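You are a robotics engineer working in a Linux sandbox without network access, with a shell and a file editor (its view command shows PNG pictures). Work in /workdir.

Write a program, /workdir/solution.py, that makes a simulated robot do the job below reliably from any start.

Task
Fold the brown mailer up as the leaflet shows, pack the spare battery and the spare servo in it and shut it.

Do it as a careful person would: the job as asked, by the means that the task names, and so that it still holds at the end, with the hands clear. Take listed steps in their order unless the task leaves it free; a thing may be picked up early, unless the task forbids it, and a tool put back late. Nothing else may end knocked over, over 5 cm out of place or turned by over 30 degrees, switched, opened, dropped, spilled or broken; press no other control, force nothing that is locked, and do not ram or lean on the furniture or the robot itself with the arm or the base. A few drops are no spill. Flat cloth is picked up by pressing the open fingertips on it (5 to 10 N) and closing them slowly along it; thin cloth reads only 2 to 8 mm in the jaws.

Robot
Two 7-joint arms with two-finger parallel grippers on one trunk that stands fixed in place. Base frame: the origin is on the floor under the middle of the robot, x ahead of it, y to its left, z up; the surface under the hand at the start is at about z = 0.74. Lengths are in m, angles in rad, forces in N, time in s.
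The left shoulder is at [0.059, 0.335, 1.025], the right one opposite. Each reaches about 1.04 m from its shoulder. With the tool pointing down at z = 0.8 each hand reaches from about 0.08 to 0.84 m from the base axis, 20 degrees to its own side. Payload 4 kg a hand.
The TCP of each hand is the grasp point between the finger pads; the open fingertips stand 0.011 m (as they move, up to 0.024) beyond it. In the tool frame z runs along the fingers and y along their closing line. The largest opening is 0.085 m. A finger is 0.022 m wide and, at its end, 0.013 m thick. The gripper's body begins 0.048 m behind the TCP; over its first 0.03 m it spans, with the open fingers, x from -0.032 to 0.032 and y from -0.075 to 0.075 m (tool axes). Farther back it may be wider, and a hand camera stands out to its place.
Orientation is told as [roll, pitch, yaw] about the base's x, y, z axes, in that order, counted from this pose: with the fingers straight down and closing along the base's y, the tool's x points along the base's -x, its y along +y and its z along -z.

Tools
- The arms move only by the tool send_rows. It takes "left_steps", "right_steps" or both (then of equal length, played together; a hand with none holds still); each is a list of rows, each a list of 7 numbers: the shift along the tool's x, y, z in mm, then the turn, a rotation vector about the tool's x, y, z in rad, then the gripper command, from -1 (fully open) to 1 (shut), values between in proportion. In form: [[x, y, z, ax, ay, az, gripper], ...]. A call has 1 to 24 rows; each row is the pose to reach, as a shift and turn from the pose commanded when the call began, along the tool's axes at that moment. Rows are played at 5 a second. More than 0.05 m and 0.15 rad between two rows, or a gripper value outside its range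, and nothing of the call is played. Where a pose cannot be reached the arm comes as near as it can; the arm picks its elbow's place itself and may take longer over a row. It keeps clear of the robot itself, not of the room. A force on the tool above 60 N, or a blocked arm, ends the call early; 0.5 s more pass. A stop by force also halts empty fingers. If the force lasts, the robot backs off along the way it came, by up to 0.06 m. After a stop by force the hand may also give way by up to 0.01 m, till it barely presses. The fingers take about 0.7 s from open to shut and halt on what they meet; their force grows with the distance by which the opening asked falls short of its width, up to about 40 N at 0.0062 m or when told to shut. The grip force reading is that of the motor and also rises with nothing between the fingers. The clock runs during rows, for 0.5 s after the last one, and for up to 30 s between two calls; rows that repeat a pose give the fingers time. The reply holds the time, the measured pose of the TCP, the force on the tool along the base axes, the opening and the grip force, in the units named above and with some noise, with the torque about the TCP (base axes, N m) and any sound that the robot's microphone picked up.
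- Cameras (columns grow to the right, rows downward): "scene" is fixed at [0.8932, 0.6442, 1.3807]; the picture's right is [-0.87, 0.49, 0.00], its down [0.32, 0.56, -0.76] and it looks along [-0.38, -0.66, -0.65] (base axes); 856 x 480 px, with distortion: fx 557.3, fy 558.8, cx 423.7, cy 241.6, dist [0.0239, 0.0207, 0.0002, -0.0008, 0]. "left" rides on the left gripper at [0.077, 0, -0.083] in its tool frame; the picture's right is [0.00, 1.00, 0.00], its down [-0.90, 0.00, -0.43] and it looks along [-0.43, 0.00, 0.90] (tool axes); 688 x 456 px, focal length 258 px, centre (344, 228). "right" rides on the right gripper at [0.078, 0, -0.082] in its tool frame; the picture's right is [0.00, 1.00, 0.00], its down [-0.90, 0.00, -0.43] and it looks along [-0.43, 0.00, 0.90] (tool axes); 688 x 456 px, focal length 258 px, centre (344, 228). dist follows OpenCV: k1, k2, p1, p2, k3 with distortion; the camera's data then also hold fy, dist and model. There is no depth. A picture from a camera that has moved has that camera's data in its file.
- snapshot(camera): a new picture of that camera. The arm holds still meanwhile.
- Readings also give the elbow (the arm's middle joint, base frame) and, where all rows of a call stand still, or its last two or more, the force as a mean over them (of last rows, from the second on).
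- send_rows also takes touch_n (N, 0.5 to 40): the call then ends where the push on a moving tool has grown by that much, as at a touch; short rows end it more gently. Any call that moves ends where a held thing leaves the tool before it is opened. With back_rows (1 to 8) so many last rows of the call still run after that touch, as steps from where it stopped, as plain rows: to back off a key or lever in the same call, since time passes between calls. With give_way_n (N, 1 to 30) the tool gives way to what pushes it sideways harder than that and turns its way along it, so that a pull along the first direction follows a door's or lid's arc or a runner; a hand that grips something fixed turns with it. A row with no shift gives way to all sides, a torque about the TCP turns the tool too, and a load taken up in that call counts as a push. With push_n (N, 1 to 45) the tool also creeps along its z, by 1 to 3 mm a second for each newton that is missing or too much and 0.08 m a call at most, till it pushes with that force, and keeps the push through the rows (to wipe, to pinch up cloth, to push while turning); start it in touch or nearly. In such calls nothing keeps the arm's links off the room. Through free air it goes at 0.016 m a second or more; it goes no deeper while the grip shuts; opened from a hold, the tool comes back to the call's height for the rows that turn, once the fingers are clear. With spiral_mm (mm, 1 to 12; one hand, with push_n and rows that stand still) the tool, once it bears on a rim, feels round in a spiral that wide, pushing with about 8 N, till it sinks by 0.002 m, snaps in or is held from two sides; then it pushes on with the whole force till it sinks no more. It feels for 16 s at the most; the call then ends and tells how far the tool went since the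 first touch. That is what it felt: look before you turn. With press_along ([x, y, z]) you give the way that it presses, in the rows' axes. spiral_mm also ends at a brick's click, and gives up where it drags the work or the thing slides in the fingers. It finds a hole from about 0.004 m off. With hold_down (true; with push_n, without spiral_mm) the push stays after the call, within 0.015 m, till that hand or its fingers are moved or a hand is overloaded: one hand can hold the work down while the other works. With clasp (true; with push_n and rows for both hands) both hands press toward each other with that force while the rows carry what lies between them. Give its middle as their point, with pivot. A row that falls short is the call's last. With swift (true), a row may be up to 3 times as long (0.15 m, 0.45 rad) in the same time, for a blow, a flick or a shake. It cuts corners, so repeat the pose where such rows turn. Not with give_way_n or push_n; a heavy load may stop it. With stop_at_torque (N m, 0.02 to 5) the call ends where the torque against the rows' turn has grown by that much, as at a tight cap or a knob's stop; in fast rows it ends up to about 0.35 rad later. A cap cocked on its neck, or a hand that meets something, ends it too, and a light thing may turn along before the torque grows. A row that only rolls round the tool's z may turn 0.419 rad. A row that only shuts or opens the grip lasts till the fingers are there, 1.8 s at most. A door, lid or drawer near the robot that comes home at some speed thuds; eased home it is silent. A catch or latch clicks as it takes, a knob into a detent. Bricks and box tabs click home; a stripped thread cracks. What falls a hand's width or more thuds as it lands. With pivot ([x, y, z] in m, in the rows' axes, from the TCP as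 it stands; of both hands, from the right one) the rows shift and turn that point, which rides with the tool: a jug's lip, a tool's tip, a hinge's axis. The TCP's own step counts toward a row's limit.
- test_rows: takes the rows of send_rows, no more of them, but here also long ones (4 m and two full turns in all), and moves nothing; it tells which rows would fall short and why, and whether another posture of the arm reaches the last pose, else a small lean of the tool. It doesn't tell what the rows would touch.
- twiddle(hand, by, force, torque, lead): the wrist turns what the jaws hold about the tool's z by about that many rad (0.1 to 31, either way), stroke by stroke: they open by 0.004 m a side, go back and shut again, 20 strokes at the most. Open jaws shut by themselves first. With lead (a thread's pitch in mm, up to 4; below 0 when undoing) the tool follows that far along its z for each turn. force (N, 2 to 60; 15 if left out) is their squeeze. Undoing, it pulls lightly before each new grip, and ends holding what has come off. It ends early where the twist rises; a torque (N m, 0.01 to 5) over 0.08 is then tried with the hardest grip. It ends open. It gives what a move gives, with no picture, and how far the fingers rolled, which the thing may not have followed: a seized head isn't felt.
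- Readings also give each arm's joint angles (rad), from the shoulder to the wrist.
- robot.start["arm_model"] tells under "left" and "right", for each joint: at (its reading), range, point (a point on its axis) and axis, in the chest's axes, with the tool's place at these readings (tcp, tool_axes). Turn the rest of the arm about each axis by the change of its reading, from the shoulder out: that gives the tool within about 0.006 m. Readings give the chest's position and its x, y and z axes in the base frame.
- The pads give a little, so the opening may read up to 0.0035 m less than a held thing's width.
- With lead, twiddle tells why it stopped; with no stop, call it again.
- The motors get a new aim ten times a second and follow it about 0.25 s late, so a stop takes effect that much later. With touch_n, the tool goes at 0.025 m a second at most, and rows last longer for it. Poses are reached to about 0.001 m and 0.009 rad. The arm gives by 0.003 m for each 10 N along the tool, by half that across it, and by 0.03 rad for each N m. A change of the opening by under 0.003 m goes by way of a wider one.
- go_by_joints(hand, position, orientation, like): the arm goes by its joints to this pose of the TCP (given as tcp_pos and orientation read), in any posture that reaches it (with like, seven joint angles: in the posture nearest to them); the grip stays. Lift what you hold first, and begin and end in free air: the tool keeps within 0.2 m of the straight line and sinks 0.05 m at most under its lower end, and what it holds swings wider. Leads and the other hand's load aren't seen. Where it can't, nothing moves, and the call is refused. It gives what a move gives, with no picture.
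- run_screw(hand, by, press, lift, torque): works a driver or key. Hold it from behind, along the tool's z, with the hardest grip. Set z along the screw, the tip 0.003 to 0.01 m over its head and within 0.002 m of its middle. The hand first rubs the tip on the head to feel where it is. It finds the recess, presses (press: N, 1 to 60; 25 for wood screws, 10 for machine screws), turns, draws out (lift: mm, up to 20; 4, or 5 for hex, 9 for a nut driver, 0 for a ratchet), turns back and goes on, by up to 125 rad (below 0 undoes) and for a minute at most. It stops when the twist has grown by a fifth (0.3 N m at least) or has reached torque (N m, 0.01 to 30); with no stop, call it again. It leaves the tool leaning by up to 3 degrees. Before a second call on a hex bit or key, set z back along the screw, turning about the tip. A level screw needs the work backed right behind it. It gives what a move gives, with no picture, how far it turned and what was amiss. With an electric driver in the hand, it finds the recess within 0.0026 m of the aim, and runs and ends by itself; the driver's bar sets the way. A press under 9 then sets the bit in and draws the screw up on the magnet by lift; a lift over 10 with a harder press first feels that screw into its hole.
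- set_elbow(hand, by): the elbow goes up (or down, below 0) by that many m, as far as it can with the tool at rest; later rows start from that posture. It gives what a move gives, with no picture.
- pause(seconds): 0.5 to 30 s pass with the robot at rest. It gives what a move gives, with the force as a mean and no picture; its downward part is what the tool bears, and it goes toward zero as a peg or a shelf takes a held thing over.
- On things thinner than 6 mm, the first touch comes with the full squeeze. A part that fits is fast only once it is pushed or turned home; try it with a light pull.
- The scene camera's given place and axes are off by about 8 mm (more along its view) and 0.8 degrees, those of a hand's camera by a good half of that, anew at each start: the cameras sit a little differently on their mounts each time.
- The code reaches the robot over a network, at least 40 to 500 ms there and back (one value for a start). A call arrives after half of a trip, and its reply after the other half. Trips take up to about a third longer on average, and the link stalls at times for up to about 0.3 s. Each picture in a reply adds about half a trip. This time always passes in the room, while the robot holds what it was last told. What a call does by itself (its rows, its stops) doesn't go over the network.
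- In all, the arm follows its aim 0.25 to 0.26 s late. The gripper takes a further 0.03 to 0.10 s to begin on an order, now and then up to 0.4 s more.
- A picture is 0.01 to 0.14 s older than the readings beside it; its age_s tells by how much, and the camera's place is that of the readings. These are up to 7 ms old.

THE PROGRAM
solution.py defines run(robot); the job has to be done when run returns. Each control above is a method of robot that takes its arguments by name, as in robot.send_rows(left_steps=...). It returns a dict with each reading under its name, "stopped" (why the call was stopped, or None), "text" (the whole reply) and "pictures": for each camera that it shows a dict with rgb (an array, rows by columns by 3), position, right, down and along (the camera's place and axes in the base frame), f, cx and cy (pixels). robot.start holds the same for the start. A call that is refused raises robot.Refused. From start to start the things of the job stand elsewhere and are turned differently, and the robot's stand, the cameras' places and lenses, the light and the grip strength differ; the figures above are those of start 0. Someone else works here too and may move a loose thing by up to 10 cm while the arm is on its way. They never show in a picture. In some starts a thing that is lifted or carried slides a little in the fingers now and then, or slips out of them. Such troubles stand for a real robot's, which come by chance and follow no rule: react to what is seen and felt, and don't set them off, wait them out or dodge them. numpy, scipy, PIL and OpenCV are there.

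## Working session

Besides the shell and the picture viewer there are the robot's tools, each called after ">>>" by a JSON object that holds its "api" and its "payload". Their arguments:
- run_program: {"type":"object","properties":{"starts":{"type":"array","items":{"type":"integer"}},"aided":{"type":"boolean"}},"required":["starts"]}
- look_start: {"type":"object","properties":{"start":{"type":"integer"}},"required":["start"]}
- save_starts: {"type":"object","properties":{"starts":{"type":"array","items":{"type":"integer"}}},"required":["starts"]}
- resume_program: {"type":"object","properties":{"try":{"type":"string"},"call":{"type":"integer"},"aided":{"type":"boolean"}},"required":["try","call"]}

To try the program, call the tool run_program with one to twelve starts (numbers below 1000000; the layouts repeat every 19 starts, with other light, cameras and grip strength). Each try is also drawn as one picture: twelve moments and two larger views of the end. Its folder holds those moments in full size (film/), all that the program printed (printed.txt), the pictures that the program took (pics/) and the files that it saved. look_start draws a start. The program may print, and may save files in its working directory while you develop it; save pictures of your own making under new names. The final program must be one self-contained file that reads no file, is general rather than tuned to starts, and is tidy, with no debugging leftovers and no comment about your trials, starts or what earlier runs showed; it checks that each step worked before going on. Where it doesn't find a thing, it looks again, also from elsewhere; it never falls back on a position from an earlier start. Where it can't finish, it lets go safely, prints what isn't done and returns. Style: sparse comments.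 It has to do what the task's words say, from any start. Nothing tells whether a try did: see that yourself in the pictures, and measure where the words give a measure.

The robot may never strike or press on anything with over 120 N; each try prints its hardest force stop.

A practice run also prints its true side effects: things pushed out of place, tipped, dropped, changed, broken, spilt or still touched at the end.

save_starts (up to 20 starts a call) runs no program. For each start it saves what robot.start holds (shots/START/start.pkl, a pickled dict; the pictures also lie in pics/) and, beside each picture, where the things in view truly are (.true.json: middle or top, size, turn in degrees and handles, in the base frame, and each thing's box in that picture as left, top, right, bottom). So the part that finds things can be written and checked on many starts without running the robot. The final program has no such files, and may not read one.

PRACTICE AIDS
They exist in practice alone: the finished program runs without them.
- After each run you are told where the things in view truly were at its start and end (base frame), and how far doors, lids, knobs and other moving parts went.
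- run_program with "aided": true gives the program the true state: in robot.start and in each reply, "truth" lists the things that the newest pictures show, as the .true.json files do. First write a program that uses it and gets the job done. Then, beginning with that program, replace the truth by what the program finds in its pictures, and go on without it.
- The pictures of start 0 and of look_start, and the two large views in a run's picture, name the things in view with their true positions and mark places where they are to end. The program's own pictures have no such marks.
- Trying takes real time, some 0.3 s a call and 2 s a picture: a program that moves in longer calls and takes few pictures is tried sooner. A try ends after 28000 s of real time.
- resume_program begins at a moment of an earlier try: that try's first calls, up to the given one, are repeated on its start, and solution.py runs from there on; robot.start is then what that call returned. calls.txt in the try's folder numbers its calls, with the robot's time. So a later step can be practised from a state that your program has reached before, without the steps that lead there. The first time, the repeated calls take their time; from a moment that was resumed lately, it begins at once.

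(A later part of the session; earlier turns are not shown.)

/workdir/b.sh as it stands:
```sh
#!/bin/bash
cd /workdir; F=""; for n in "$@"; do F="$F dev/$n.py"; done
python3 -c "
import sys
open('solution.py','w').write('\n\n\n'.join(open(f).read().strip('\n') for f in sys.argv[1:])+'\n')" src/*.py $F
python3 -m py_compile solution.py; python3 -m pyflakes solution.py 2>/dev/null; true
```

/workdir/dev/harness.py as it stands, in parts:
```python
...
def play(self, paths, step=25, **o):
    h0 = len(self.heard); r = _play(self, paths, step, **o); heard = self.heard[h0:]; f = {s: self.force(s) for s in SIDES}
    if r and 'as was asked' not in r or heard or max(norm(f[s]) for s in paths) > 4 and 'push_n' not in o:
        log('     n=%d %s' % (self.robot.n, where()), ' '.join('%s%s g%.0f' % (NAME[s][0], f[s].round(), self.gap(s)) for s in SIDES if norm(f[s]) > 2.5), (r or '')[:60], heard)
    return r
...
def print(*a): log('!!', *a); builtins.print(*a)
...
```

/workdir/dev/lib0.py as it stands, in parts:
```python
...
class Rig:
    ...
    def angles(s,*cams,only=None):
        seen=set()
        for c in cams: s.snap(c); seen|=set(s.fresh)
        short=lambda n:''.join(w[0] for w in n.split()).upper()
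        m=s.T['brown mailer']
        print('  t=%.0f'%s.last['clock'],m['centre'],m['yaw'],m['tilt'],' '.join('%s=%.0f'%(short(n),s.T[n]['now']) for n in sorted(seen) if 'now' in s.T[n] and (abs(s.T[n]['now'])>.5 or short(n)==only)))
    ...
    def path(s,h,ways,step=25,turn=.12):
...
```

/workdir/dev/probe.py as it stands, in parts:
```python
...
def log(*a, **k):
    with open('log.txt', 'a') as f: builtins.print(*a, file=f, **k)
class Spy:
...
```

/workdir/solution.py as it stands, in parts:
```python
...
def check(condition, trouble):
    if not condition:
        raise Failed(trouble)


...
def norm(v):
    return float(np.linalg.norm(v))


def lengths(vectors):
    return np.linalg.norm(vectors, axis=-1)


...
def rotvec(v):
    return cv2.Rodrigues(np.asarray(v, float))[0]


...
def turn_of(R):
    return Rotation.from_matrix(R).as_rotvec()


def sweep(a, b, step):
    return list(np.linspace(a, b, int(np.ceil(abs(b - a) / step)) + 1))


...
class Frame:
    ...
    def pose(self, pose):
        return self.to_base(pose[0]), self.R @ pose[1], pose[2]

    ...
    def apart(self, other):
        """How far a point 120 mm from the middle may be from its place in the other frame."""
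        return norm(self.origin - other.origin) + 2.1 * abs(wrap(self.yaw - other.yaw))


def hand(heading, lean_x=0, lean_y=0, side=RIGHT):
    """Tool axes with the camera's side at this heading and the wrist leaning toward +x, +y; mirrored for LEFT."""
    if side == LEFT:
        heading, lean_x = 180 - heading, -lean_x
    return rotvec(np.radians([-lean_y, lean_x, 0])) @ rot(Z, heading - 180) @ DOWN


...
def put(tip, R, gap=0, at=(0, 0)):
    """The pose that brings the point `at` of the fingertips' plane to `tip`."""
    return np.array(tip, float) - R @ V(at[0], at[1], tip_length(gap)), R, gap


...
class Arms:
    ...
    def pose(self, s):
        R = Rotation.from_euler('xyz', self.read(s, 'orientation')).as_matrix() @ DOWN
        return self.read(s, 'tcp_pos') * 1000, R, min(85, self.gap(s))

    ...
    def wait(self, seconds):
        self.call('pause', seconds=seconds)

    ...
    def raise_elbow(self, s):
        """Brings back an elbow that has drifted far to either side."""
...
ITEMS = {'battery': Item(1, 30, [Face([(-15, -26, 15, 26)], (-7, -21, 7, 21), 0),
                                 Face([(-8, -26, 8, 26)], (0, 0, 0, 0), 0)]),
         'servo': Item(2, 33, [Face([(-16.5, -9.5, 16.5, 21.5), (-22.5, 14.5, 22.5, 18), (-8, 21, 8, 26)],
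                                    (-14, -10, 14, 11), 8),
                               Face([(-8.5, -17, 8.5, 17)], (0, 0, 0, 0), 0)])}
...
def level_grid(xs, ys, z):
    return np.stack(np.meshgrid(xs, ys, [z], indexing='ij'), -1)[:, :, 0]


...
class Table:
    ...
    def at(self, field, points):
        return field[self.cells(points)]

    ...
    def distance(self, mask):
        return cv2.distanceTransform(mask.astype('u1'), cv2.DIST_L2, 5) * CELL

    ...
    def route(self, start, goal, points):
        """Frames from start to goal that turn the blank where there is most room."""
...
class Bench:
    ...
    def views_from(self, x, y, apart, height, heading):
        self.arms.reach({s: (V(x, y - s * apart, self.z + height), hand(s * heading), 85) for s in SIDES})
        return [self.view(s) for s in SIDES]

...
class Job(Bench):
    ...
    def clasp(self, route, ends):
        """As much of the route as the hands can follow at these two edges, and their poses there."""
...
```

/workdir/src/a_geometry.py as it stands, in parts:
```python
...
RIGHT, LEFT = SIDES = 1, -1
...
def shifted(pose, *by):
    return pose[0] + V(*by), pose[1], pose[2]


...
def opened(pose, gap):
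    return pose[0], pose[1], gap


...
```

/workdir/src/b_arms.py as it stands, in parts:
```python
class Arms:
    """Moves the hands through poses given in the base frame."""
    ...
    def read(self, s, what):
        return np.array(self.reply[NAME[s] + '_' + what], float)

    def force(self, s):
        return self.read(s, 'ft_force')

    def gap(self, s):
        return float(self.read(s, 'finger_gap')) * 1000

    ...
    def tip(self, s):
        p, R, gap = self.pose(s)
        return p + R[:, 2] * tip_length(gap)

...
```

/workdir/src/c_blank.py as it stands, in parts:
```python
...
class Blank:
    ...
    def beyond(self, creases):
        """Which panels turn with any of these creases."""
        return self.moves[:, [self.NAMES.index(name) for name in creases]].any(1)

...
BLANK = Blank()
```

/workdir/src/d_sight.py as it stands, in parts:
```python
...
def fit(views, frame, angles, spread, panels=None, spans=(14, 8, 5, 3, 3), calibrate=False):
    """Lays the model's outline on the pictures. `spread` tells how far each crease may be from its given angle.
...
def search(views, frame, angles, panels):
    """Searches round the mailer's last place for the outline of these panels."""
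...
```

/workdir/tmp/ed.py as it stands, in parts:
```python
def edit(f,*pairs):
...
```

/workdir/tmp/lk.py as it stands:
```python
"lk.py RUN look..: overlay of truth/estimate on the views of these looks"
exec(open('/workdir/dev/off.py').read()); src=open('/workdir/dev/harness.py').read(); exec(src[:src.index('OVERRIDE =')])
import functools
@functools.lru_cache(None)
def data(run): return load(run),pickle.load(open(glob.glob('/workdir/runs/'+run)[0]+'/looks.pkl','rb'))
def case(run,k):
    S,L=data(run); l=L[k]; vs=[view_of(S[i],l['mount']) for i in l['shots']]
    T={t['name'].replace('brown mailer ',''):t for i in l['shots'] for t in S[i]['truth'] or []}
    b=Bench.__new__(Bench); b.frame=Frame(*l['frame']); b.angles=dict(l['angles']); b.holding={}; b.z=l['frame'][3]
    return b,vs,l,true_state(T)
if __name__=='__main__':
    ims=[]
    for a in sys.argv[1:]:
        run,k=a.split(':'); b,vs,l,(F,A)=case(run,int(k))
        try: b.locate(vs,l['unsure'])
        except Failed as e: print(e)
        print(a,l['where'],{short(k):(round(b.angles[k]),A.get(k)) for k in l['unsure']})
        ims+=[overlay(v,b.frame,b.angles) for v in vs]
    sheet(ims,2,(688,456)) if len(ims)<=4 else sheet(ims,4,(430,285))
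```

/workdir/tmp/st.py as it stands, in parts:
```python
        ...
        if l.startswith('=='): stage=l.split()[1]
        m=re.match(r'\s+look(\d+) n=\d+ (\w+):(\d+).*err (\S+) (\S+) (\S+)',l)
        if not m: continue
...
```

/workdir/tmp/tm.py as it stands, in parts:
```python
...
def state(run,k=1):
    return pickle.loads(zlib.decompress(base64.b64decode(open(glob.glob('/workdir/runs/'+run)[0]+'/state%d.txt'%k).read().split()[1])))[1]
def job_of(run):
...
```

View /workdir/tmp/a.png

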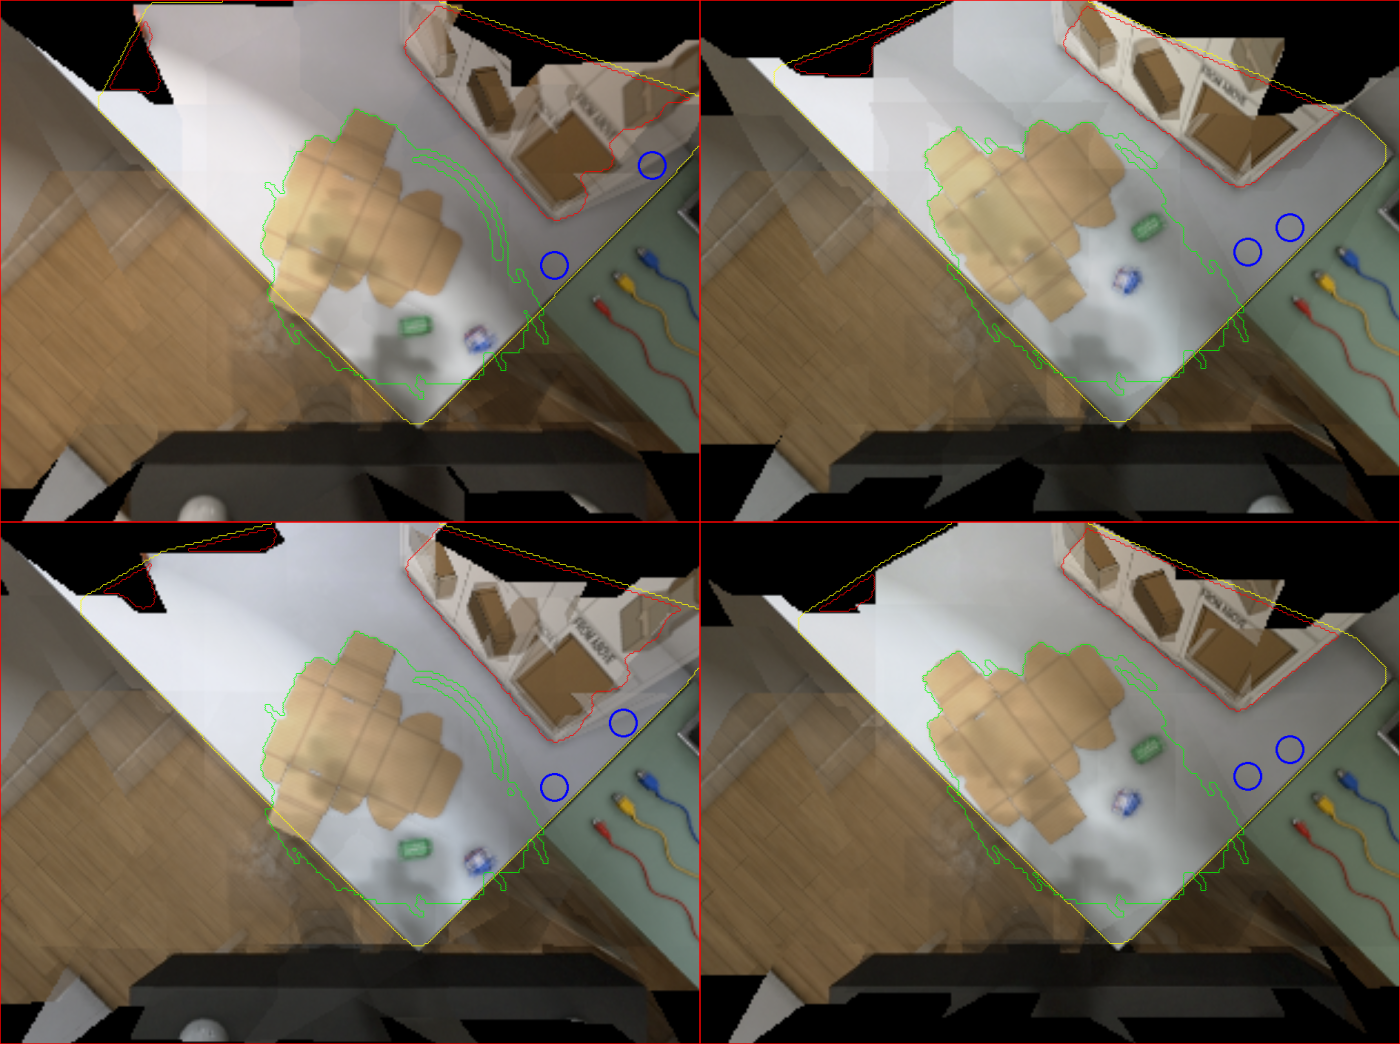

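```bash
cd /workdir && sed -n '/== 10 /,/== 12 /p' runs/069_start77/log.txt | cut -c1-230 | sed 's/| FR.*//' ; echo; sed -n '/== 8 /,/== 9 /p' runs/069_start78/log.txt | cut -c1-250
```

```text
== 10 packing the battery['battery'] call 292 t=588
  look48 n=297 overview:1000  (450 22 -89) err -0.1 -0.7 -0.1 | TU=6 rBE=89 rO=90 rT=95 rI=84 lBE=89 lO=90 lT=94 lI=85
  items battery [ 393. -263.  748.] m[284.2 -61.1] yaw 44 tilt 0 err 7 servo [ 307. -292.  749.] m[ 311.8 -147.6] yaw -86 tilt 0 err 1
  pick battery right (array([0., 0., 4.]), -45.0, 0)
  picked gap 30.2
!! packing the battery: the battery slipped out
  look49 n=313 overview:1000  (450 22 -89) err -0.4 -0.8 0.0 | TU=6 rBE=89 rO=90 rT=95 rI=84 lBE=89 lO=90 lT=94 lI=85
  look50 n=316 overview:1000  (450 22 -89) err -0.3 -0.7 -0.0 | TU=6 rBE=89 rO=90 rT=95 rI=84 lBE=89 lO=90 lT=94 lI=85
  items battery [ 390. -263.  748.] m[284.2 -64.6] yaw 45 tilt 0 err 7 servo [ 307. -292.  749.] m[ 311.8 -148.1] yaw -86 tilt 0 err 1
  pick battery right (array([0., 1., 4.]), -44.0, 0)
  picked gap 30.2
!! packing the battery: the battery slipped out
  look51 n=332 overview:1000  (450 22 -89) err -0.1 -0.5 -0.0 | TU=6 rBE=89 rO=90 rT=95 rI=84 lBE=89 lO=90 lT=94 lI=85
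  look52 n=335 overview:1000  (450 22 -89) err -0.1 -0.6 0.0 | TU=6 rBE=89 rO=90 rT=95 rI=84 lBE=89 lO=90 lT=94 lI=85
  items battery [ 358. -265.  748.] m[285.4 -96.8] yaw 11 tilt 0 err 2 servo [ 307. -292.  749.] m[ 311.5 -148.3] yaw -86 tilt 0 err 1
  pick battery right (array([-1.,  0.,  4.]), -78.0, 0)
!! packing the battery: a finger came down on the battery
  look53 n=346 overview:1000  (450 22 -89) err -0.1 -0.6 -0.1 | TU=6 rBE=89 rO=90 rT=95 rI=84 lBE=89 lO=90 lT=94 lI=85
  look54 n=349 overview:1000  (450 22 -89) err -0.3 -0.8 -0.1 | TU=6 rBE=89 rO=90 rT=95 rI=84 lBE=89 lO=90 lT=94 lI=85
  items battery [ 358. -265.  748.] m[285.7 -96.2] yaw 11 tilt 0 err 2 servo [ 306. -292.  749.] m[ 311.9 -148.6] yaw -86 tilt 0 err 2
  pick battery right (array([0., 0., 4.]), -78.0, 0)
  picked gap 30.1
  look55 n=358 pack:1454  (450 22 -89) err 0.2 -0.8 -0.0 
  look56 n=365 peer_in:1471  (450 22 -89) err -0.3 -0.7 0.1 
  peer battery True {'battery': np.float64(-22.900599662226586)} [-22.9   5.4  15. ] (array([-23.7,   6.8,  11. ]), np.float64(89.90869616309953), 0)
== 11 packing the servo['servo'] call 364 t=718
  look57 n=370 overview:1000  (450 22 -89) err -0.5 -1.0 0.1 | TU=6 rBE=89 rO=90 rT=95 rI=84 lBE=89 lO=90 lT=94 lI=85
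  items servo [ 306. -292.  749.] m[ 311.7 -149.1] yaw -85 tilt 0 err 2
  pick servo right (array([-0.2,  1. ,  3. ]), -174.0, 0)
  picked gap 35.2
  look58 n=379 pack:1454  (450 22 -89) err -0.1 -0.6 0.0 
     set_elbow right peer_in:1469 [  70.   42.   43.   74.  -28.   74. -116.] [  58.   38.   19.   73.  -12.   70. -127.] 
  look59 n=387 peer_in:1471  (450 22 -89) err -0.9 -0.3 0.1 
  peer servo True {'battery': np.float64(-22.900599662226586), 'servo': np.float64(27.689789182457186)} [27.7  5.5 15. ] (array([28. ,  7.4, 12. ]), np.float64(-0.08516270120148306), 0)
== 12 folding the left wing[-1] call 385 t=762

== 8 rolling the left side[-1] call 184 t=366
  look30 n=190 hold_front:1085  (463 21 -90) err -0.3 0.4 -0.4 | FR=90 BA=58 rFE=95 rBE=91 lFE=98 lBE=93
  look31 n=192 roll_side:1343  (463 21 -90) err -0.3 0.4 -0.4 | FR=90 BA=58 rFE=95 rBE=91 ?lFE=98 ?lBE=93[98]
  look32 n=196 raise_side:1360  (463 22 -90) err -0.8 -0.1 -0.2 | FR=90 BA=59 rFE=95 rBE=91 lFE=98
     n=198 pry:1241 r[-1. -2. 21.] g3 l[-4. 14. 11.] g0  
     n=199 pry:1242 r[-1. -6. 20.] g3 l[-3.  8. 11.] g0  
  look33 n=202 raise_side:1362  (463 20 -90) err -0.1 -0.3 -0.4 | FR=90 BA=59 rFE=95 rBE=91 lFE=98 ?lI=28
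  look34 n=209 raise_side:1374  (464 21 -90) err 0.8 -0.1 -0.1 | FR=90 BA=59 rFE=95 rBE=91 lFE=98 lBE=93 ?lO=50 ?lI=52[56]
     n=212 iron:1383 r[-1. -2. 23.] g3 l[-1.  1. 19.] g0  
  look35 n=216 iron:1388  (464 21 -90) err 3.3 -0.2 -0.4 | FR=90 ?BA=60[55] rFE=95 rBE=91 lFE=98 lBE=92 lO=52 lT=50 lI=53
  look36 n=221 hold_back:1393  (462 20 -90) err 0.4 -0.7 -0.4 | BA=60 TU=6 rFE=95 rBE=91 lFE=98 lBE=92 lO=52 lT=50 lI=53
     n=223 hold_back:1397 r[-0.  0.  5.] g3  
  look37 n=225 hold_back:1399  (462 20 -89) err 1.3 -0.5 0.5 | FR=86 ?BA=90 rFE=95 rBE=91 lT=50 lI=53
     n=229 lock:1412 r[0. 1. 6.] g3 l[-0. -1.  6.] g9  
     n=230 lock:1412 r[1. 0. 6.] g3 l[-5.  0. 19.] g9  
     n=231 lock:1412 r[2. 1. 5.] g3 l[-8.  2. 29.] g9  
  look38 n=234 lock:1415  (461 19 -88) err 0.5 -0.6 0.2 | BA=90 rFE=95 rBE=92 lFE=89 ?lO=90 lT=70[85] lI=108[94]
!! rolling the left side: the tab of the left side did not click home
  look39 n=247 overview:1000  (461 19 -87) err 0.7 -0.2 0.0 | TU=5 rFE=95 rBE=91 lFE=89 lBE=89[98] ?lO=90 lT=70[90] ?lI=107[97]
  look40 n=251 hold_front:1087  (461 19 -87) err 0.4 0.4 -0.1 | FR=85 BA=90 TU=5 rFE=95 rBE=91 lFE=89 lT=70[90] lI=107[98]
  look41 n=256 hold_front:1096  (458 19 -87) err 0.7 0.4 -0.3 | FR=90 BA=87 rFE=95 rBE=91 lFE=89 lT=70[90] lI=106
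     n=258 lock:1409 r[-1. -0. 11.] g3 l[-1. -0. -6.] g9  
     n=260 lock:1412 r[ 2.  1. 12.] g3 l[-3.  3. 14.] g9  
     n=261 lock:1412 r[ 2.  1. 12.] g3 l[-5.  3. 26.] g9  
  look42 n=264 lock:1415  (459 21 -87) err 1.1 0.2 -0.3 | FR=89 rFE=95 rBE=91 lFE=90 lBE=85[98] ?lO=52[48] lT=48[85] lI=68[94]
!! rolling the left side: the tab of the left side did not click home
  look43 n=273 overview:1000  (458 19 -87) err -0.4 0.3 -0.1 | TU=5 rFE=95 rBE=91 lFE=90 lBE=85[98] ?lO=52 lT=48[90] ?lI=68[16]
     go_by_joints left <module>:74 [166. -29. 128.  82.  23.  80. -38.] [-11.  11. -25.  94.   5.  75. -14.] 
  look44 n=279 hold_front:1087  (458 19 -87) err 0.2 0.1 -0.2 | FR=86 BA=75 TU=5 rFE=95 rBE=91 lFE=90 lI=68[16]
  look45 n=284 hold_front:1096  (453 20 -87) err 0.9 0.6 -0.4 | FR=90 BA=74 rFE=95 rBE=91 lFE=90 lT=48[90] lI=68[16]
     n=287 iron:1383 r[-0. -3. 12.] g3 l[-2. -2. 19.] g0  
  look46 n=291 iron:1388  (454 20 -87) err 1.1 0.1 -0.1 | FR=90 ?BA=71 rFE=95 rBE=91 lFE=98 lBE=93 lO=52 lT=48 lI=68[16]
  look47 n=296 hold_back:1393  (454 19 -87) err 0.7 0.3 -0.0 | BA=71 TU=5 rFE=95 rBE=91 lFE=98 lBE=93 lT=48 lI=68[16]
     n=298 hold_back:1397 r[0. 1. 5.] g3  
  look48 n=300 hold_back:1399  (456 19 -88) err 1.0 -0.4 0.8 | FR=86 ?BA=89 rFE=95 rBE=90 lT=48 lI=68[16]
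     n=305 lock:1412 r[1. 1. 4.] g3 l[-3.  2. 17.] g9  
     n=306 lock:1412 r[1. 1. 3.] g3 l[-5.  5. 28.] g10  
  look49 n=309 lock:1415  (453 20 -87) err 1.1 -0.5 0.0 | BA=88 rFE=95 rBE=90 lFE=89 ?lO=90 lT=74[85] lI=105[94]
     n=311 lock:1419 r[0. 2. 4.] g3 l[-5.  4. 37.] g0  heard: click
== 9 rolling the right side[1] call 313 t=624
```

```bash
cd /workdir && cat > tmp/lo.py <<'E'
"lo.py GLOB..: how the side walls locked"
import re,glob,sys
for g in sys.argv[1:]:
  for f in sorted(glob.glob('/workdir/runs/'+g+'/log.txt')):
    t=open(f).read()
    for k,side in ((8,'l'),(9,'r')):
        m=re.search(r'== %d .*?(?=\n== |\nEND)'%k,t,re.S)
        if not m: continue
        out=[]; prev=''
        for l in m[0].split('\n'):
            if re.search(r'look\d+ n=\d+ (iron|hold_back)',l):
                e=re.search(r'err (\S+ \S+ \S+)',l); prev='e(%s) %s'%(e[1] if e else '', ' '.join(re.findall(r'\??BA=\d+|%s[TI]=\d+'%side,l)))
            if ' lock:' in l:
                if prev: out.append(prev); prev=''
                if 'look' in l: out.append('{'+' '.join(re.findall(r'%s[OTI]=\d+'%side,l))+' e'+(re.search(r'err (\S+)',l) or '  ')[1]+'}')
                else:
                    m2=re.search(side+r'\[(.*?)\] g(\d+)',l); out.append((('[%s]g%s'%(','.join(m2[1].replace('.','').split()),m2[2])) if m2 else '-')+('*' if 'click' in l else ''))
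        print(f.split('/')[-2].replace('_start',':'),side,' '.join(out))
E
python3 tmp/lo.py '067_*' '069_*'
```

```text
067:57 l e(1.3 -0.2 0.2) ?BA=89 lT=51 lI=52 [-2,2,7]g10 [-4,4,18]g10 [-7,5,23]g10* {lO=90 lT=81 lI=98 e0.3}
067:57 r e(0.6 0.7 0.1) ?BA=88 rT=58 rI=51 [-1,3,-3]g9 [-0,3,5]g9 [-4,2,16]g9 [-4,-0,22]g10* {rO=90 rT=86 rI=94 e0.8}
067:59 l e(0.7 -1.1 0.7) ?BA=89 lT=51 lI=52 [0,-0,6]g10 [-4,2,19]g10 [-3,4,23]g10* {lO=90 lT=81 lI=98 e1.2}
067:59 r e(-0.5 -0.5 0.3) ?BA=89 rT=57 rI=51 [1,3,-4]g9 [-1,2,8]g9 [-3,-0,20]g9 [-4,-3,25]g10* {rO=90 rT=87 rI=92 e0.6}
067:60 l e(2.2 0.8 -0.2) ?BA=88 lT=51 lI=50 [-1,1,10]g10 [-3,5,22]g10 [-6,4,30]g10* {lO=90 lT=84 lI=96 e1.9}
067:60 r e(2.0 0.5 -0.3) ?BA=87 rT=57 rI=47 [1,6,-0]g10* {rO=90 rT=80 rI=99 e2.6}
067:62 l e(2.0 0.2 0.2) ?BA=88 lT=49 lI=50 [-3,2,10]g10 [-5,2,20]g10 [-7,5,29]g10 {lO=90 lT=80 lI=100 e1.5}
067:62 r e(0.7 -0.2 -0.2) rT=58 rI=50 [-0,4,1]g10* {rO=90 rT=80 rI=99 e2.3}
067:63 l e(1.5 -0.4 0.2) ?BA=88 lT=52 lI=53 [-2,1,6]g9 [-6,2,20]g9 [-8,4,28]g10* {lO=90 lT=80 lI=99 e0.4}
067:63 r e(-0.1 0.1 -0.3) ?BA=88 rT=58 rI=51 [-0,5,-7]g9 [-1,1,6]g9 [-2,1,14]g9 [-5,-1,24]g10* {rO=90 rT=80 rI=99 e-0.4}
067:64 l e(2.4 0.1 0.5) ?BA=89 lT=52 lI=52 [-2,1,5]g9 [-3,3,17]g9 [-7,4,28]g10* {lO=90 lT=81 lI=98 e1.4}
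067:64 r e(0.5 -0.3 0.5) ?BA=88 rT=57 rI=47 [0,6,-0]g9 [1,2,10]g10 [-3,1,21]g10 [-4,-1,27]g10* {rO=89 rT=91 rI=88 e1.3}
067:66 l e(2.0 -0.0 0.2) ?BA=88 lT=50 lI=51 [-2,2,7]g9 [-5,4,19]g9 [-8,5,26]g10* {lO=90 lT=80 lI=99 e1.9}
067:66 r e(0.6 0.3 -0.5) rT=58 rI=49 [0,3,9]g9 [-4,2,21]g9 [-6,-1,25]g10* {rO=90 rT=93 rI=86 e1.6}
067:68 l e(2.2 1.0 -0.3) ?BA=89 lT=52 lI=50 [-2,2,9]g9 [-7,4,21]g9 [-4,3,23]g10* {lO=90 lT=84 lI=95 e2.3}
067:68 r e(0.5 0.3 0.4) ?BA=88 rT=58 rI=50 [-2,1,7]g9 [-4,-1,18]g9 [-4,-2,24]g10* {rO=89 rT=88 rI=91 e1.2}
067:69 l e(2.7 -0.2 0.3) ?BA=89 lT=52 lI=52 [-2,0,9]g9 [-4,3,20]g9 [-9,4,31]g9 {lO=90 lT=74 lI=105 e2.0} [-7,3,35]g0*
067:69 r e(-0.2 0.3 -0.4) ?BA=88 rT=58 rI=49 [-1,-2,11]g9 [-4,-4,22]g9 [-7,-7,33]g9 {rO=90 rT=78 rI=102 e0.1} [-9,-5,34]g0*
067:70 l e(1.7 1.0 0.4) ?BA=88 lT=51 lI=53 [1,1,5]g9 [-3,3,16]g9 [-5,4,20]g9* {lO=90 lT=81 lI=98 e2.3}
067:70 r e(0.8 0.1 0.2) ?BA=88 rT=57 rI=48 [-0,6,-5]g9 [-0,4,6]g9 [-2,2,15]g9 [-4,0,19]g9* {rO=90 rT=83 rI=96 e0.8}
067:73 l e(0.6 -1.2 0.8) ?BA=89 lT=52 lI=53 [0,-1,7]g9 [-2,0,18]g9 [-6,1,28]g9 {lO=90 lT=80 lI=99 e0.6}
067:73 r e(0.1 0.0 0.0) ?BA=89 rT=58 rI=49 [3,4,-4]g9 [0,1,4]g9 [-2,2,15]g9 [-6,-1,25]g10* {rO=90 rT=81 rI=98 e0.6}
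067:75 l e(1.5 0.7 -0.6) ?BA=88 lT=51 lI=52 [-1,-1,8]g10 [-5,2,19]g10* {lO=90 lT=80 lI=99 e1.0}
067:75 r e(0.1 0.2 -0.2) ?BA=88 rT=58 rI=50 [-2,-0,7]g9 [-3,-1,16]g9 [-4,-2,24]g10* {rO=90 rT=85 rI=94 e0.9}
069:77 l e(1.1 -0.4 -0.1) ?BA=88 lT=49 lI=46 [0,-2,-4]g9 [-0,-1,5]g9 [-2,2,18]g10 [-6,2,27]g10 {lO=90 lT=77 lI=102 e0.9} [-7,3,34]g0*
069:77 r e(-0.3 -0.8 -0.1) ?BA=88 rT=56 rI=48 [-1,1,13]g10 [-3,-2,22]g10* {rO=90 rT=81 rI=98 e0.2}
069:78 l e(1.3 -0.5 0.5) ?BA=90 lT=50 lI=53 [-0,-1,6]g9 [-5,0,19]g9 [-8,2,29]g9 {lO=90 lT=70 lI=108 e0.5} [-1,-0,-6]g9 [-3,3,14]g9 [-5,3,26]g9 {lO=52 lT=48 lI=68 e1.1} e(1.0 -0.4 0.8) ?BA=89 lT=48 lI=68 [-3,2,17]g9 [-5,5,28]g10 {lO=90 lT=74 lI=105 e1.1} [-5,4,37]g0*
069:78 r e(0.5 0.2 0.3) ?BA=88 rT=57 rI=47 [1,4,-4]g9 [-2,3,8]g9 [-4,1,16]g9 [-6,-1,28]g9 {rO=90 rT=77 rI=102 e0.9} [-7,-4,36]g0*
069:79 l e(0.8 0.1 0.2) ?BA=89 lT=51 lI=52 [-2,1,7]g9 [-4,3,20]g9 [-5,4,28]g9* {lO=90 lT=81 lI=98 e0.6}
069:79 r e(-0.5 -0.3 -0.0) rT=57 rI=51 [-2,-0,7]g9 [-4,-1,18]g9 [-7,-4,25]g10* {rO=90 rT=85 rI=94 e0.1}
069:80 l e(1.0 -0.3 0.6) ?BA=88 lT=52 lI=53 [1,-0,7]g9 [-2,3,20]g9 [-8,4,28]g9* {lO=90 lT=84 lI=95 e1.2}
069:80 r e(1.4 -0.1 -0.0) ?BA=88 rT=58 rI=48 [-1,5,-7]g9 [-2,3,2]g9 [-3,1,12]g9 [-7,-2,22]g10 {rO=90 rT=80 rI=99 e1.2} [-6,-5,35]g0*
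069:81 l e(1.9 -0.2 0.3) ?BA=88 lT=52 lI=51 [1,1,4]g10 [-2,3,15]g10 [-3,2,20]g10* {lO=90 lT=82 lI=98 e2.7}
069:81 r e(-0.4 0.6 0.5) ?BA=88 rT=57 rI=51 [2,-0,8]g10 [-1,-3,16]g10* {rO=90 rT=82 rI=97 e-0.4}
069:82 l e(1.2 -0.3 0.2) ?BA=88 lT=50 lI=52 [-1,0,8]g9 [-4,1,17]g9* {lO=90 lT=80 lI=99 e1.0}
069:82 r e(0.1 -0.3 -0.1) ?BA=88 rT=57 rI=50 [1,1,8]g10 [-2,0,16]g10 [-2,-2,17]g10* {rO=90 rT=86 rI=94 e0.8}
069:83 l e(2.2 0.1 0.8) ?BA=89 lT=51 lI=53 [-0,-1,7]g10 [-4,2,20]g10 [-7,3,27]g10* {lO=90 lT=81 lI=98 e2.0}
069:83 r e(-0.1 0.1 0.5) rT=58 rI=49 [0,6,-3]g9 [-2,4,6]g9 [-4,0,17]g9 [-8,0,25]g9* {rO=89 rT=89 rI=91 e0.5}
069:84 l e(1.6 -0.3 0.3) ?BA=88 lT=51 lI=54 [-0,-1,6]g9 [-3,0,17]g9 [-6,2,23]g10 {lO=90 lT=80 lI=99 e1.7}
069:84 r e(0.9 -0.3 -0.3) ?BA=88 rT=57 rI=46 [0,6,-5]g10 [-2,4,6]g10 [-5,-0,18]g9 [-6,-3,24]g10* {rO=90 rT=83 rI=96 e0.7}
069:86 l e(2.0 0.1 -0.0) ?BA=89 lT=51 lI=53 [0,-0,6]g9 [-4,2,19]g9 [-7,4,31]g9 {lO=90 lT=73 lI=106 e1.2} [-7,-1,36]g0*
069:86 r e(0.8 0.8 0.4) ?BA=88 rT=58 rI=49 [1,4,-4]g9 [0,1,8]g9 [-2,1,16]g9 [-5,-1,26]g9 {rO=90 rT=79 rI=100 e0.6} [-7,-5,34]g0*
069:87 l e(1.0 0.3 0.4) ?BA=89 lT=51 lI=50 [-1,0,8]g9 [-3,1,16]g10 [-6,3,24]g10* {lO=90 lT=83 lI=96 e0.7}
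069:87 r e(-0.2 0.7 0.1) ?BA=88 rT=58 rI=48 [-2,0,8]g9 [-4,-2,17]g10 [-5,-2,22]g10* {rO=89 rT=90 rI=90 e-0.1}
```

```bash
cd /workdir && cat > dev/e31.py <<'E'
def run(robot):
    spy = Spy(robot); arms = Arms(spy); s = LEFT
    def state():
        spy.snapshot(camera='scene'); spy.snapshot(camera='left'); T = spy.T
        return ' '.join('%s=%.1f' % (k[5:10], T[k]['now']) for k in ('left outer wall', 'left wall top', 'left inner wall') if k in T)
    arms.aim[s] = opened(arms.aim[s], 4); log(arms.force(s), arms.tip(s), state())
    for k in range(3):
        r = arms.play({s: [shifted(arms.aim[s], 0, 0, -6)]}); log(r, arms.force(s), arms.tip(s), arms.gap(s), arms.heard, state())
E
./b.sh probe e31; sed -n '226,234p' runs/069_start78/calls.txt
```

```text
226 445.0 s send_rows
227 450.3 s send_rows
228 451.3 s send_rows
229 452.0 s send_rows
230 452.8 s send_rows
231 453.6 s send_rows
232 456.5 s send_rows
233 456.6 s snapshot
234 456.7 s snapshot
```

>>> {"api": "resume_program", "payload": {"try": "069_start78", "call": 231, "aided": true}}

```text
start 78: the program ran to its end; ended at 454 s after 11 calls; force stops 0; side effects: mailer right back ear is still touched; mailer left side is still touched; mailer left inner is still touched; picture: runs/071_start78/film.png
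truly, at the start (base frame, m): brown mailer middle [0.291, 0.025, 0.741], turned -73.0 degrees; spare battery middle [0.325, -0.21, 0.748], turned -3.0 degrees; brown mailer inside top [0.295, 0.026, 0.743], turned -73.0 degrees; spare servo middle [0.483, -0.144, 0.749], turned -50.0 degrees; brown mailer tuck flap middle [0.495, 0.085, 0.741], turned to -0.0 degrees (shut 90.0, open 0.0); brown mailer left lid wing middle [0.406, 0.148, 0.741], turned to 0.0 degrees (shut 90.0, open 0.0); mailer leaflet middle [0.705, 0.079, 0.873], turned -75.0 degrees; brown mailer lid middle [0.43, 0.066, 0.741], turned to -0.0 degrees (shut 90.0, open 0.0); brown mailer left back ear middle [0.333, 0.136, 0.741], turned to 0.0 degrees (shut 90.0, open 0.0); brown mailer back wall middle [0.362, 0.046, 0.741], turned to -0.0 degrees (shut 90.0, open 0.0); brown mailer right lid wing middle [0.454, -0.016, 0.741], turned to 0.0 degrees (shut 90.0, open 0.0); brown mailer left outer wall middle [0.262, 0.125, 0.741], turned to -0.0 degrees (shut 90.0, open 0.0); brown mailer right back ear middle [0.387, -0.046, 0.741], turned to 0.0 degrees (shut 90.0, open 0.0); brown mailer left wall top middle [0.253, 0.154, 0.741], turned to -0.0 degrees (shut 90.0, open 0.0); brown mailer left inner wall middle [0.245, 0.182, 0.741], turned to -0.0 degrees (shut 90.0, open 0.0); red plug middle [0.584, -0.403, 0.746], turned 0.0 degrees
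truly, at the end (base frame, m): brown mailer middle [0.462, 0.018, 0.741], turned -89.0 degrees; spare battery middle [0.339, -0.264, 0.748], turned 0.0 degrees; brown mailer inside top [0.466, 0.019, 0.743], turned -89.0 degrees; spare servo middle [0.556, -0.191, 0.749], turned -4.0 degrees; brown mailer left inner wall middle [0.46, 0.09, 0.768], turned to 86.1 degrees (shut 90.0, open 0.0); brown mailer left outer wall middle [0.46, 0.097, 0.768], turned to 89.8 degrees (shut 90.0, open 0.0); brown mailer left wall top middle [0.46, 0.093, 0.794], turned to 94.5 degrees (shut 90.0, open 0.0); brown mailer right back ear middle [0.49, -0.055, 0.766], turned to 91.4 degrees (shut 90.0, open 0.0); brown mailer left front ear middle [0.431, 0.093, 0.768], turned to 89.4 degrees (shut 90.0, open 0.0); brown mailer left back ear middle [0.486, 0.094, 0.766], turned to 89.4 degrees (shut 90.0, open 0.0); brown mailer right front ear middle [0.435, -0.055, 0.768], turned to 96.6 degrees (shut 90.0, open 0.0); brown mailer right lid wing middle [0.51, -0.066, 0.84], turned to 0.4 degrees (shut 90.0, open 0.0); brown mailer right outer wall middle [0.464, -0.087, 0.742], turned to 0.9 degrees (shut 90.0, open 0.0); brown mailer left lid wing middle [0.506, 0.105, 0.839], turned to 0.1 degrees (shut 90.0, open 0.0); brown mailer right wall top middle [0.465, -0.116, 0.742], turned to -0.0 degrees (shut 90.0, open 0.0); brown mailer back wall middle [0.508, 0.02, 0.768], turned to 90.5 degrees (shut 90.0, open 0.0)
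truly, parts that move: brown mailer tuck flap turns from 90 (shut) to 0 (open) degrees: -0 at the start, -33.7 to 102.9 on the way, 5.3 at the end; brown mailer left lid wing turns from 90 (shut) to 0 (open) degrees: 0 at the start, 0 to 0.1 on the way, 0.1 at the end; brown mailer lid turns from 90 (shut) to 0 (open) degrees: -0 at the start, -0.6 to 5.6 on the way, -0.6 at the end; brown mailer left back ear turns from 90 (shut) to 0 (open) degrees: 0 at the start, 0 to 159.9 on the way, 89.4 at the end; brown mailer back wall turns from 90 (shut) to 0 (open) degrees: -0 at the start, -0 to 133.8 on the way, 90.5 at the end; brown mailer right lid wing turns from 90 (shut) to 0 (open) degrees: 0 at the start, 0 to 0.5 on the way, 0.4 at the end; brown mailer left outer wall turns from 90 (shut) to 0 (open) degrees: -0 at the start, -0.2 to 91 on the way, 89.8 at the end; brown mailer right back ear turns from 90 (shut) to 0 (open) degrees: 0 at the start, 0 to 154.5 on the way, 91.4 at the end
```

```bash
cd /workdir && cat runs/071_*/log.txt
```

```text
[-6.9  3.4 28.6] [460.   93.8 768.2] outer=90.0 wall =71.3 inner=108.8
None [-7.2  2.9 30.9] [460.9  93.6 763.9] 9.5 heard: click outer=90.1 wall =94.0 inner=86.5
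None [-6.8  3.7 33.9] [462.1  93.9 758.9] 9.5 heard: click outer=90.0 wall =94.4 inner=86.1
None [-4.4  2.7 33.9] [462.9  93.6 753.7] 9.5 heard: click outer=89.8 wall =94.5 inner=86.1
```

```bash
cd /workdir; cat tmp/ed.py; cat > tmp/shr.py <<'E'
"shr.py GLOB: share of the outline found, per kind of look"
exec(open('/workdir/tmp/lk.py').read().split("if __name__")[0])
import collections
out=collections.defaultdict(list)
for d in sorted(glob.glob('/workdir/runs/'+sys.argv[1])):
    run=os.path.basename(d); S,L=data(run)
    for k in range(len(L)):
        b,vs,l,(F,A)=case(run,k); known=~BLANK.beyond(l['unsure'])
        spread={n:5 if len(vs)>1 else 1 for n,a in b.angles.items() if a and n[0]!='top'}
        f,a,sh=fit(vs,b.frame,b.angles,spread,known)
        out[l['where'].split(':')[0],l['tag'].split()[0]].append((round(sh,2),run[-2:]+':%d'%k))
for k,v in out.items(): v.sort(); print(k,len(v),'med',v[len(v)//2][0],[(float(a),b) for a,b in v[:3]])
E
(python3 tmp/shr.py '069_start7*' > tmp/o1 &  python3 tmp/shr.py '069_start8[0-3]' > tmp/o2; wait); cat tmp/o1; echo; cat tmp/o2
```

```text
def edit(f,*pairs):
    import glob
    p=glob.glob('/workdir/src/%s*.py'%f)[0] if len(f)==1 else f; s=open(p).read()
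    for a,b in zip(pairs[::2],pairs[1::2]):
        if isinstance(a,tuple):
            i=s.index(a[0]); j=s.index(a[1],i); s=s[:i]+b+s[j:]
        else:
            assert s.count(a)==1,(s.count(a),a); s=s.replace(a,b)
    open(p,'w').write(s)
('survey', 'finding') 4 med 0.92 [(0.86, '78:0'), (0.91, '79:0'), (0.92, '76:0')]
('overview', 'raising') 19 med 0.99 [(0.02, '76:6'), (0.02, '76:7'), (0.02, '76:8')]
('slide', 'raising') 8 med 0.91 [(0.03, '76:5'), (0.81, '78:4'), (0.87, '78:5')]
('hold_flat', 'raising') 9 med 0.92 [(0.85, '79:14'), (0.86, '78:6'), (0.92, '77:11')]
('raise_front', 'raising') 9 med 0.9 [(0.8, '77:9'), (0.86, '79:8'), (0.87, '78:8')]
('bend_tuck', 'raising') 9 med 0.9 [(0.78, '79:12'), (0.79, '77:13'), (0.8, '77:14')]
('raise_back', 'raising') 3 med 0.87 [(0.77, '79:15'), (0.87, '77:16'), (0.91, '78:15')]
('overview', 'moving') 3 med 0.72 [(0.71, '78:17'), (0.72, '77:18'), (0.85, '79:17')]
('slide', 'moving') 6 med 0.88 [(0.81, '79:19'), (0.86, '78:19'), (0.87, '79:18')]
('hold_front', 'folding') 18 med 0.9 [(0.84, '79:20'), (0.86, '77:29'), (0.86, '78:26')]
('fold_ear', 'folding') 12 med 0.9 [(0.82, '78:29'), (0.82, '79:22'), (0.84, '77:23')]
('hold_front', 'rolling') 13 med 0.83 [(0.76, '78:51'), (0.76, '79:40'), (0.79, '77:40')]
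('roll_side', 'rolling') 6 med 0.85 [(0.74, '79:41'), (0.76, '78:52'), (0.81, '77:42')]
('raise_side', 'rolling') 18 med 0.69 [(0.52, '78:55'), (0.56, '77:45'), (0.56, '79:44')]
('iron', 'rolling') 7 med 0.69 [(0.62, '78:56'), (0.64, '77:46'), (0.68, '79:45')]
('hold_back', 'rolling') 8 med 0.77 [(0.68, '78:48'), (0.69, '77:38'), (0.72, '77:37')]
('lock', 'rolling') 8 med 0.69 [(0.45, '78:42'), (0.58, '79:46'), (0.61, '77:47')]
('overview', 'packing') 12 med 0.95 [(0.9, '78:61'), (0.91, '78:58'), (0.91, '79:47')]
('pack', 'packing') 6 med 0.85 [(0.79, '77:55'), (0.82, '77:58'), (0.84, '79:48')]
('peer_in', 'packing') 6 med 0.9 [(0.79, '78:63'), (0.89, '78:60'), (0.9, '77:56')]
('hold_rim', 'folding') 15 med 0.75 [(0.68, '79:56'), (0.72, '78:65'), (0.72, '79:57')]
('fold_wing', 'folding') 6 med 0.79 [(0.73, '77:67'), (0.75, '78:71'), (0.78, '79:55')]
('inspect', 'folding') 3 med 0.75 [(0.7, '78:69'), (0.75, '79:58'), (0.76, '77:65')]
('hold_rim', 'shutting') 3 med 0.82 [(0.82, '77:68'), (0.82, '78:72'), (0.88, '79:61')]
('inspect', 'shutting') 3 med 0.79 [(0.78, '79:62'), (0.79, '78:73'), (0.83, '77:69')]
('hold_rim', 'squaring') 9 med 0.86 [(0.8, '77:71'), (0.83, '78:75'), (0.83, '79:64')]
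('inspect', 'squaring') 3 med 0.85 [(0.83, '78:77'), (0.85, '77:73'), (0.85, '79:66')]
('overview', 'rolling') 2 med 0.97 [(0.69, '78:43'), (0.97, '78:39')]

('survey', 'finding') 4 med 0.97 [(0.86, '81:0'), (0.92, '80:0'), (0.97, '83:0')]
('overview', 'raising') 17 med 0.92 [(0.79, '81:3'), (0.81, '81:1'), (0.82, '81:22')]
('slide', 'raising') 12 med 0.89 [(0.73, '81:4'), (0.74, '81:7'), (0.74, '81:8')]
('hold_flat', 'raising') 12 med 0.89 [(0.76, '81:12'), (0.81, '81:20'), (0.82, '81:16')]
('raise_front', 'raising') 12 med 0.91 [(0.73, '81:13'), (0.79, '81:14'), (0.81, '83:8')]
('bend_tuck', 'raising') 12 med 0.87 [(0.62, '81:18'), (0.62, '81:19'), (0.71, '83:12')]
('raise_back', 'raising') 4 med 0.83 [(0.66, '83:15'), (0.79, '81:21'), (0.83, '80:15')]
('overview', 'moving') 4 med 0.78 [(0.75, '83:17'), (0.76, '80:17'), (0.78, '81:23')]
('slide', 'moving') 8 med 0.89 [(0.77, '80:19'), (0.79, '80:18'), (0.84, '83:18')]
('hold_front', 'folding') 24 med 0.88 [(0.76, '81:29'), (0.8, '81:26'), (0.81, '81:27')]
('fold_ear', 'folding') 16 med 0.89 [(0.71, '81:28'), (0.73, '83:22'), (0.79, '80:29')]
('hold_front', 'rolling') 12 med 0.81 [(0.73, '81:45'), (0.73, '83:40'), (0.74, '81:46')]
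('roll_side', 'rolling') 8 med 0.86 [(0.73, '81:47'), (0.74, '83:41'), (0.78, '80:41')]
('raise_side', 'rolling') 24 med 0.71 [(0.49, '83:44'), (0.53, '80:44'), (0.62, '80:43')]
('iron', 'rolling') 8 med 0.78 [(0.61, '83:45'), (0.63, '80:45'), (0.7, '81:51')]
('hold_back', 'rolling') 8 med 0.78 [(0.73, '80:37'), (0.75, '81:42'), (0.76, '83:37')]
('lock', 'rolling') 8 med 0.69 [(0.52, '81:52'), (0.56, '83:46'), (0.59, '82:45')]
('overview', 'packing') 10 med 0.91 [(0.9, '80:50'), (0.9, '82:49'), (0.9, '82:50')]
('pack', 'packing') 8 med 0.82 [(0.71, '81:54'), (0.71, '81:57'), (0.76, '82:47')]
('peer_in', 'packing') 8 med 0.89 [(0.73, '82:48'), (0.77, '82:53'), (0.87, '81:55')]
('hold_rim', 'folding') 20 med 0.76 [(0.67, '82:55'), (0.68, '82:54'), (0.7, '80:53')]
('fold_wing', 'folding') 8 med 0.82 [(0.78, '83:60'), (0.79, '81:66'), (0.8, '80:55')]
('inspect', 'folding') 4 med 0.71 [(0.69, '83:58'), (0.71, '80:58'), (0.71, '81:64')]
('hold_rim', 'shutting') 4 med 0.86 [(0.84, '80:61'), (0.85, '82:62'), (0.86, '83:61')]
('inspect', 'shutting') 4 med 0.79 [(0.73, '81:68'), (0.78, '83:62'), (0.79, '80:62')]
('hold_rim', 'squaring') 12 med 0.87 [(0.78, '81:71'), (0.83, '81:70'), (0.83, '83:64')]
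('inspect', 'squaring') 4 med 0.83 [(0.8, '81:72'), (0.82, '80:66'), (0.83, '83:66')]
```

```bash
cd /workdir && cp -r src tmp/src_069 && cd tmp && cat > e.py <<'E'
from ed import edit
edit('b',
"""    EASY_POSTURE = [-.2, .4, -.5, 1.4, .2, 1.4, -.3]
""","""    EASY_POSTURE = [-.2, .4, -.5, 1.4, .2, 1.4, -.3]
    SCATTER = np.diag([.8, .8, .8, .0025, .0025, .0025]) ** 2
""",
"""        self.aim = {s: self.pose(s) for s in SIDES}
""","""        self.aim = {s: self.pose(s) for s in SIDES}
        self.aim_error = {s: (self.aim[s][0], self.SCATTER) for s in SIDES}
""",
("    def sync(self, s):","    def wait("),
'''    def scatter(self, s):
        return self.SCATTER * max(1, norm(self.force(s)) - 1) ** 2

    def sync(self, s):
        self.aim[s] = opened(self.pose(s), self.aim[s][2])
        self.aim_error[s] = self.aim[s][0], self.scatter(s)

    def refine(self, s):
        """Averages a reading in free air into the aim, as each pose is reached with an error of its own."""
        (p, R, gap), (true_p, true_R, _), (last, error) = self.aim[s], self.pose(s), self.aim_error[s]
        if norm(true_p - p) > 5:
            self.sync(s)
        elif norm(p - last) > 25:
            lever = np.eye(6)
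            lever[:3, 3:] = np.cross(np.eye(3), p - last).T
            error = lever @ error @ lever.T
            gain = error @ np.linalg.inv(error + self.scatter(s))
            step = gain @ np.r_[true_p - p, turn_of(true_R @ R.T)]
            self.aim[s], self.aim_error[s] = (p + step[:3], rotvec(step[3:]) @ R, gap), (p, error - gain @ error)

''',
"""        for s in goals:
            self.raise_elbow(s)
""","""        for s in goals:
            self.refine(s)
            self.raise_elbow(s)
""",
"""        self.play(paths)
        for s in sides:
            self.sync(s)
""","""        self.play(paths)
        for s in sides:
            self.refine(s)
""")
edit('d',
("def search(views","    slopes = []"),
'''def search(views, frame, angles, panels, reach):
    """Searches round the mailer's last place for the outline of these panels."""
    steps = np.arange(-reach, reach + 1, 6)
    shifts = level_grid(steps, steps, 0).reshape(-1, 3)
''',
"for turn in range(-48, 49, 4):","for turn in sweep(-.4 * reach, .4 * reach, 4):",
'''def find_item(views, item, frame):
    """Searches the whole table for a patch of the item's colour and size."""
''','''def find_item(views, item, frame, last):
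    """Searches the whole table for a patch of the item's colour and size, best near the mailer or its last place."""
''',
"""    score -= np.maximum(lengths(grid - frame.origin) - 400, 0) / 300
""","""    score -= np.minimum(lengths(grid - frame.origin) - 400, lengths(grid - last) - 120).clip(0) / 300
""")
edit('g',
("            spot = find_item(views, item, self.frame)","            check(spot"),
"""            last = self.items.get(item, self.frame.origin)
            spot = find_item(views, item, self.frame, last)
            if spot is None:
                spot = find_item(views + self.views_from(400, 0, 220, 350, 90), item, self.frame, last)
""",
("        if share < (.5 if self.holding else .8)","        for k, (name"),
"""        enough, good = (.3, .5) if self.holding else (.5, .8)
        for reach in (120,) if self.holding else (120, 300):
            if share < enough or reach == 120 and (share < good or frame.apart(self.frame) > 8):
                again = fit(views, search(views, self.frame, self.angles, known, reach), self.angles, spread, known)
                if again[2] > share + .07:
                    frame, angles, share = again
        check(share > enough, 'the mailer is not in sight')
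""",
"""        if paths:
            self.arms.play(paths, 40)
""","""        self.arms.play(paths, 40)
        for s in paths:
            self.arms.refine(s)
""")
edit('b',"for i in range(max(map(len, paths.values()))):\n            goal","for i in range(max(map(len, paths.values()), default=0)):\n            goal")
edit('h',
("        close = (7, 15)","        check(not stopped, f'the hands were"),
"""        close = (7, 15), (7, 4), (7, 0), (3, -.5), (0, -.5), (-2, -.5), (-2, -.5)
        stopped = self.arms.play({s: [self.frame.pose(clasp(s, *key)) for key in close]
                                  + [f.pose(clasp(s, *close[-1])) for f in route[1:] + route[-1:]] for s in SIDES})
""",
"((0, .3), (4, 1), (6, 10), (6, 90))","((0, 0), (4, 1), (6, 10), (6, 90))",
"for height in 25, 19, 13:","for height in 25, 19, 13, 7, 1:",
"for tries in range(4):","for tries in range(6):",
"""        grasps = [(way.pose(opened(put((0, 0, 5.5), hand(-90, lean, -8)), ITEMS[item].width + 22)), offset)
""","""        cramped = any(0 < norm(p - self.items[item]) < 72 for p in self.items.values())
        gap = ITEMS[item].width + (11 if cramped else 22)
        grasps = [(way.pose(opened(put((0, 0, 5.5), hand(-90, lean, -8)), gap)), offset)
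""",
"for gap in (pose[2] - 16, pose[2] - 22, 0, 0)]})","for gap in (ITEMS[item].width + 6, ITEMS[item].width, 0, 0)]})")
edit('e',
"""        self.clear = self.distance(free | (self.inside < 12))
""","""        things = (~free & (self.inside >= 12)).astype('u1')
        for outline in cv2.findContours(things, cv2.RETR_EXTERNAL, cv2.CHAIN_APPROX_SIMPLE)[0]:
            cv2.fillConvexPoly(things, cv2.convexHull(outline), 1)
        self.clear = self.distance((things == 0) | covered)
""",
'''        """How much of the hand is over or close to something that stands on the table."""
''','''        """How much of the hand is over or close to something that stands on the table, or may stand beside it."""
''',
"""        return np.maximum(15 - self.at(self.clear, low), 0).sum() / 100
""","""        return ((15 - self.at(self.clear, low)).clip(0) + 2 * (self.at(self.inside, low) < -30)).sum() / 100
""",
""".sum(0) + .03 * lengths(places - item)""",""".sum(0) + .06 * lengths(places - item)""")
E
python3 e.py && cd .. && ./b.sh && grep -n '.\{121,\}' solution.py; python3 tmp/tm.py 069_start85 069_start76 067_start66 069_start81 069_start77 069_start78 069_start79 069_start80 069_start82 069_start83 069_start84 069_start86
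```

```text
069_start85 battery [ 520.  -300.   751.8] inside 39 clear 84 room 55
069_start85 servo [292.  -80.  751.8] inside 37 clear 377 room 16
069_start76 battery [ 544.  -288.   751.9] inside 65 clear 121 room 58
069_start76 servo [ 600.  -224.   751.9] inside 149 clear 74 room 54
067_start66 servo [ 520.  -300.   751.9] inside 39 clear 84 room 55
067_start66 battery [236.  -44.  751.9] inside 4 clear 444 room 54
069_start81 battery [ 600. -136.  752.] inside 144 clear 149 room 56
069_start81 servo [ 340. -236.  752.] inside 40 clear 428 room 54
069_start77 battery [ 392. -264.  752.] inside 112 clear 269 room 56
069_start78 battery [ 340. -264.  752.] inside 64 clear 345 room 56
069_start78 servo [ 556. -192.  752.] inside 136 clear 120 room 55
069_start79 battery [624.  -32.  752.1] inside 196 clear 76 room 52
069_start79 servo [ 560.  -184.   752.1] inside 44 clear 237 room 55
069_start80 battery [ 560.  -184.   751.9] inside 44 clear 188 room 55
069_start80 servo [ 644.  -168.   751.9] inside 60 clear 125 room 107
069_start82 battery [ 364.  -264.   751.8] inside 64 clear 403 room 56
069_start83 battery [ 532. -240.  752.] inside 40 clear 138 room 56
069_start83 servo [ 620. -240.  752.] inside 40 clear 76 room 132
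069_start84 battery [ 584. -172.  752.] inside 56 clear 121 room 56
069_start84 servo [616. -92. 752.] inside 136 clear 72 room 55
069_start86 battery [ 548. -204.  752.] inside 76 clear 157 room 56
069_start86 servo [ 628. -240.  752.] inside 40 clear 121 room 137
```

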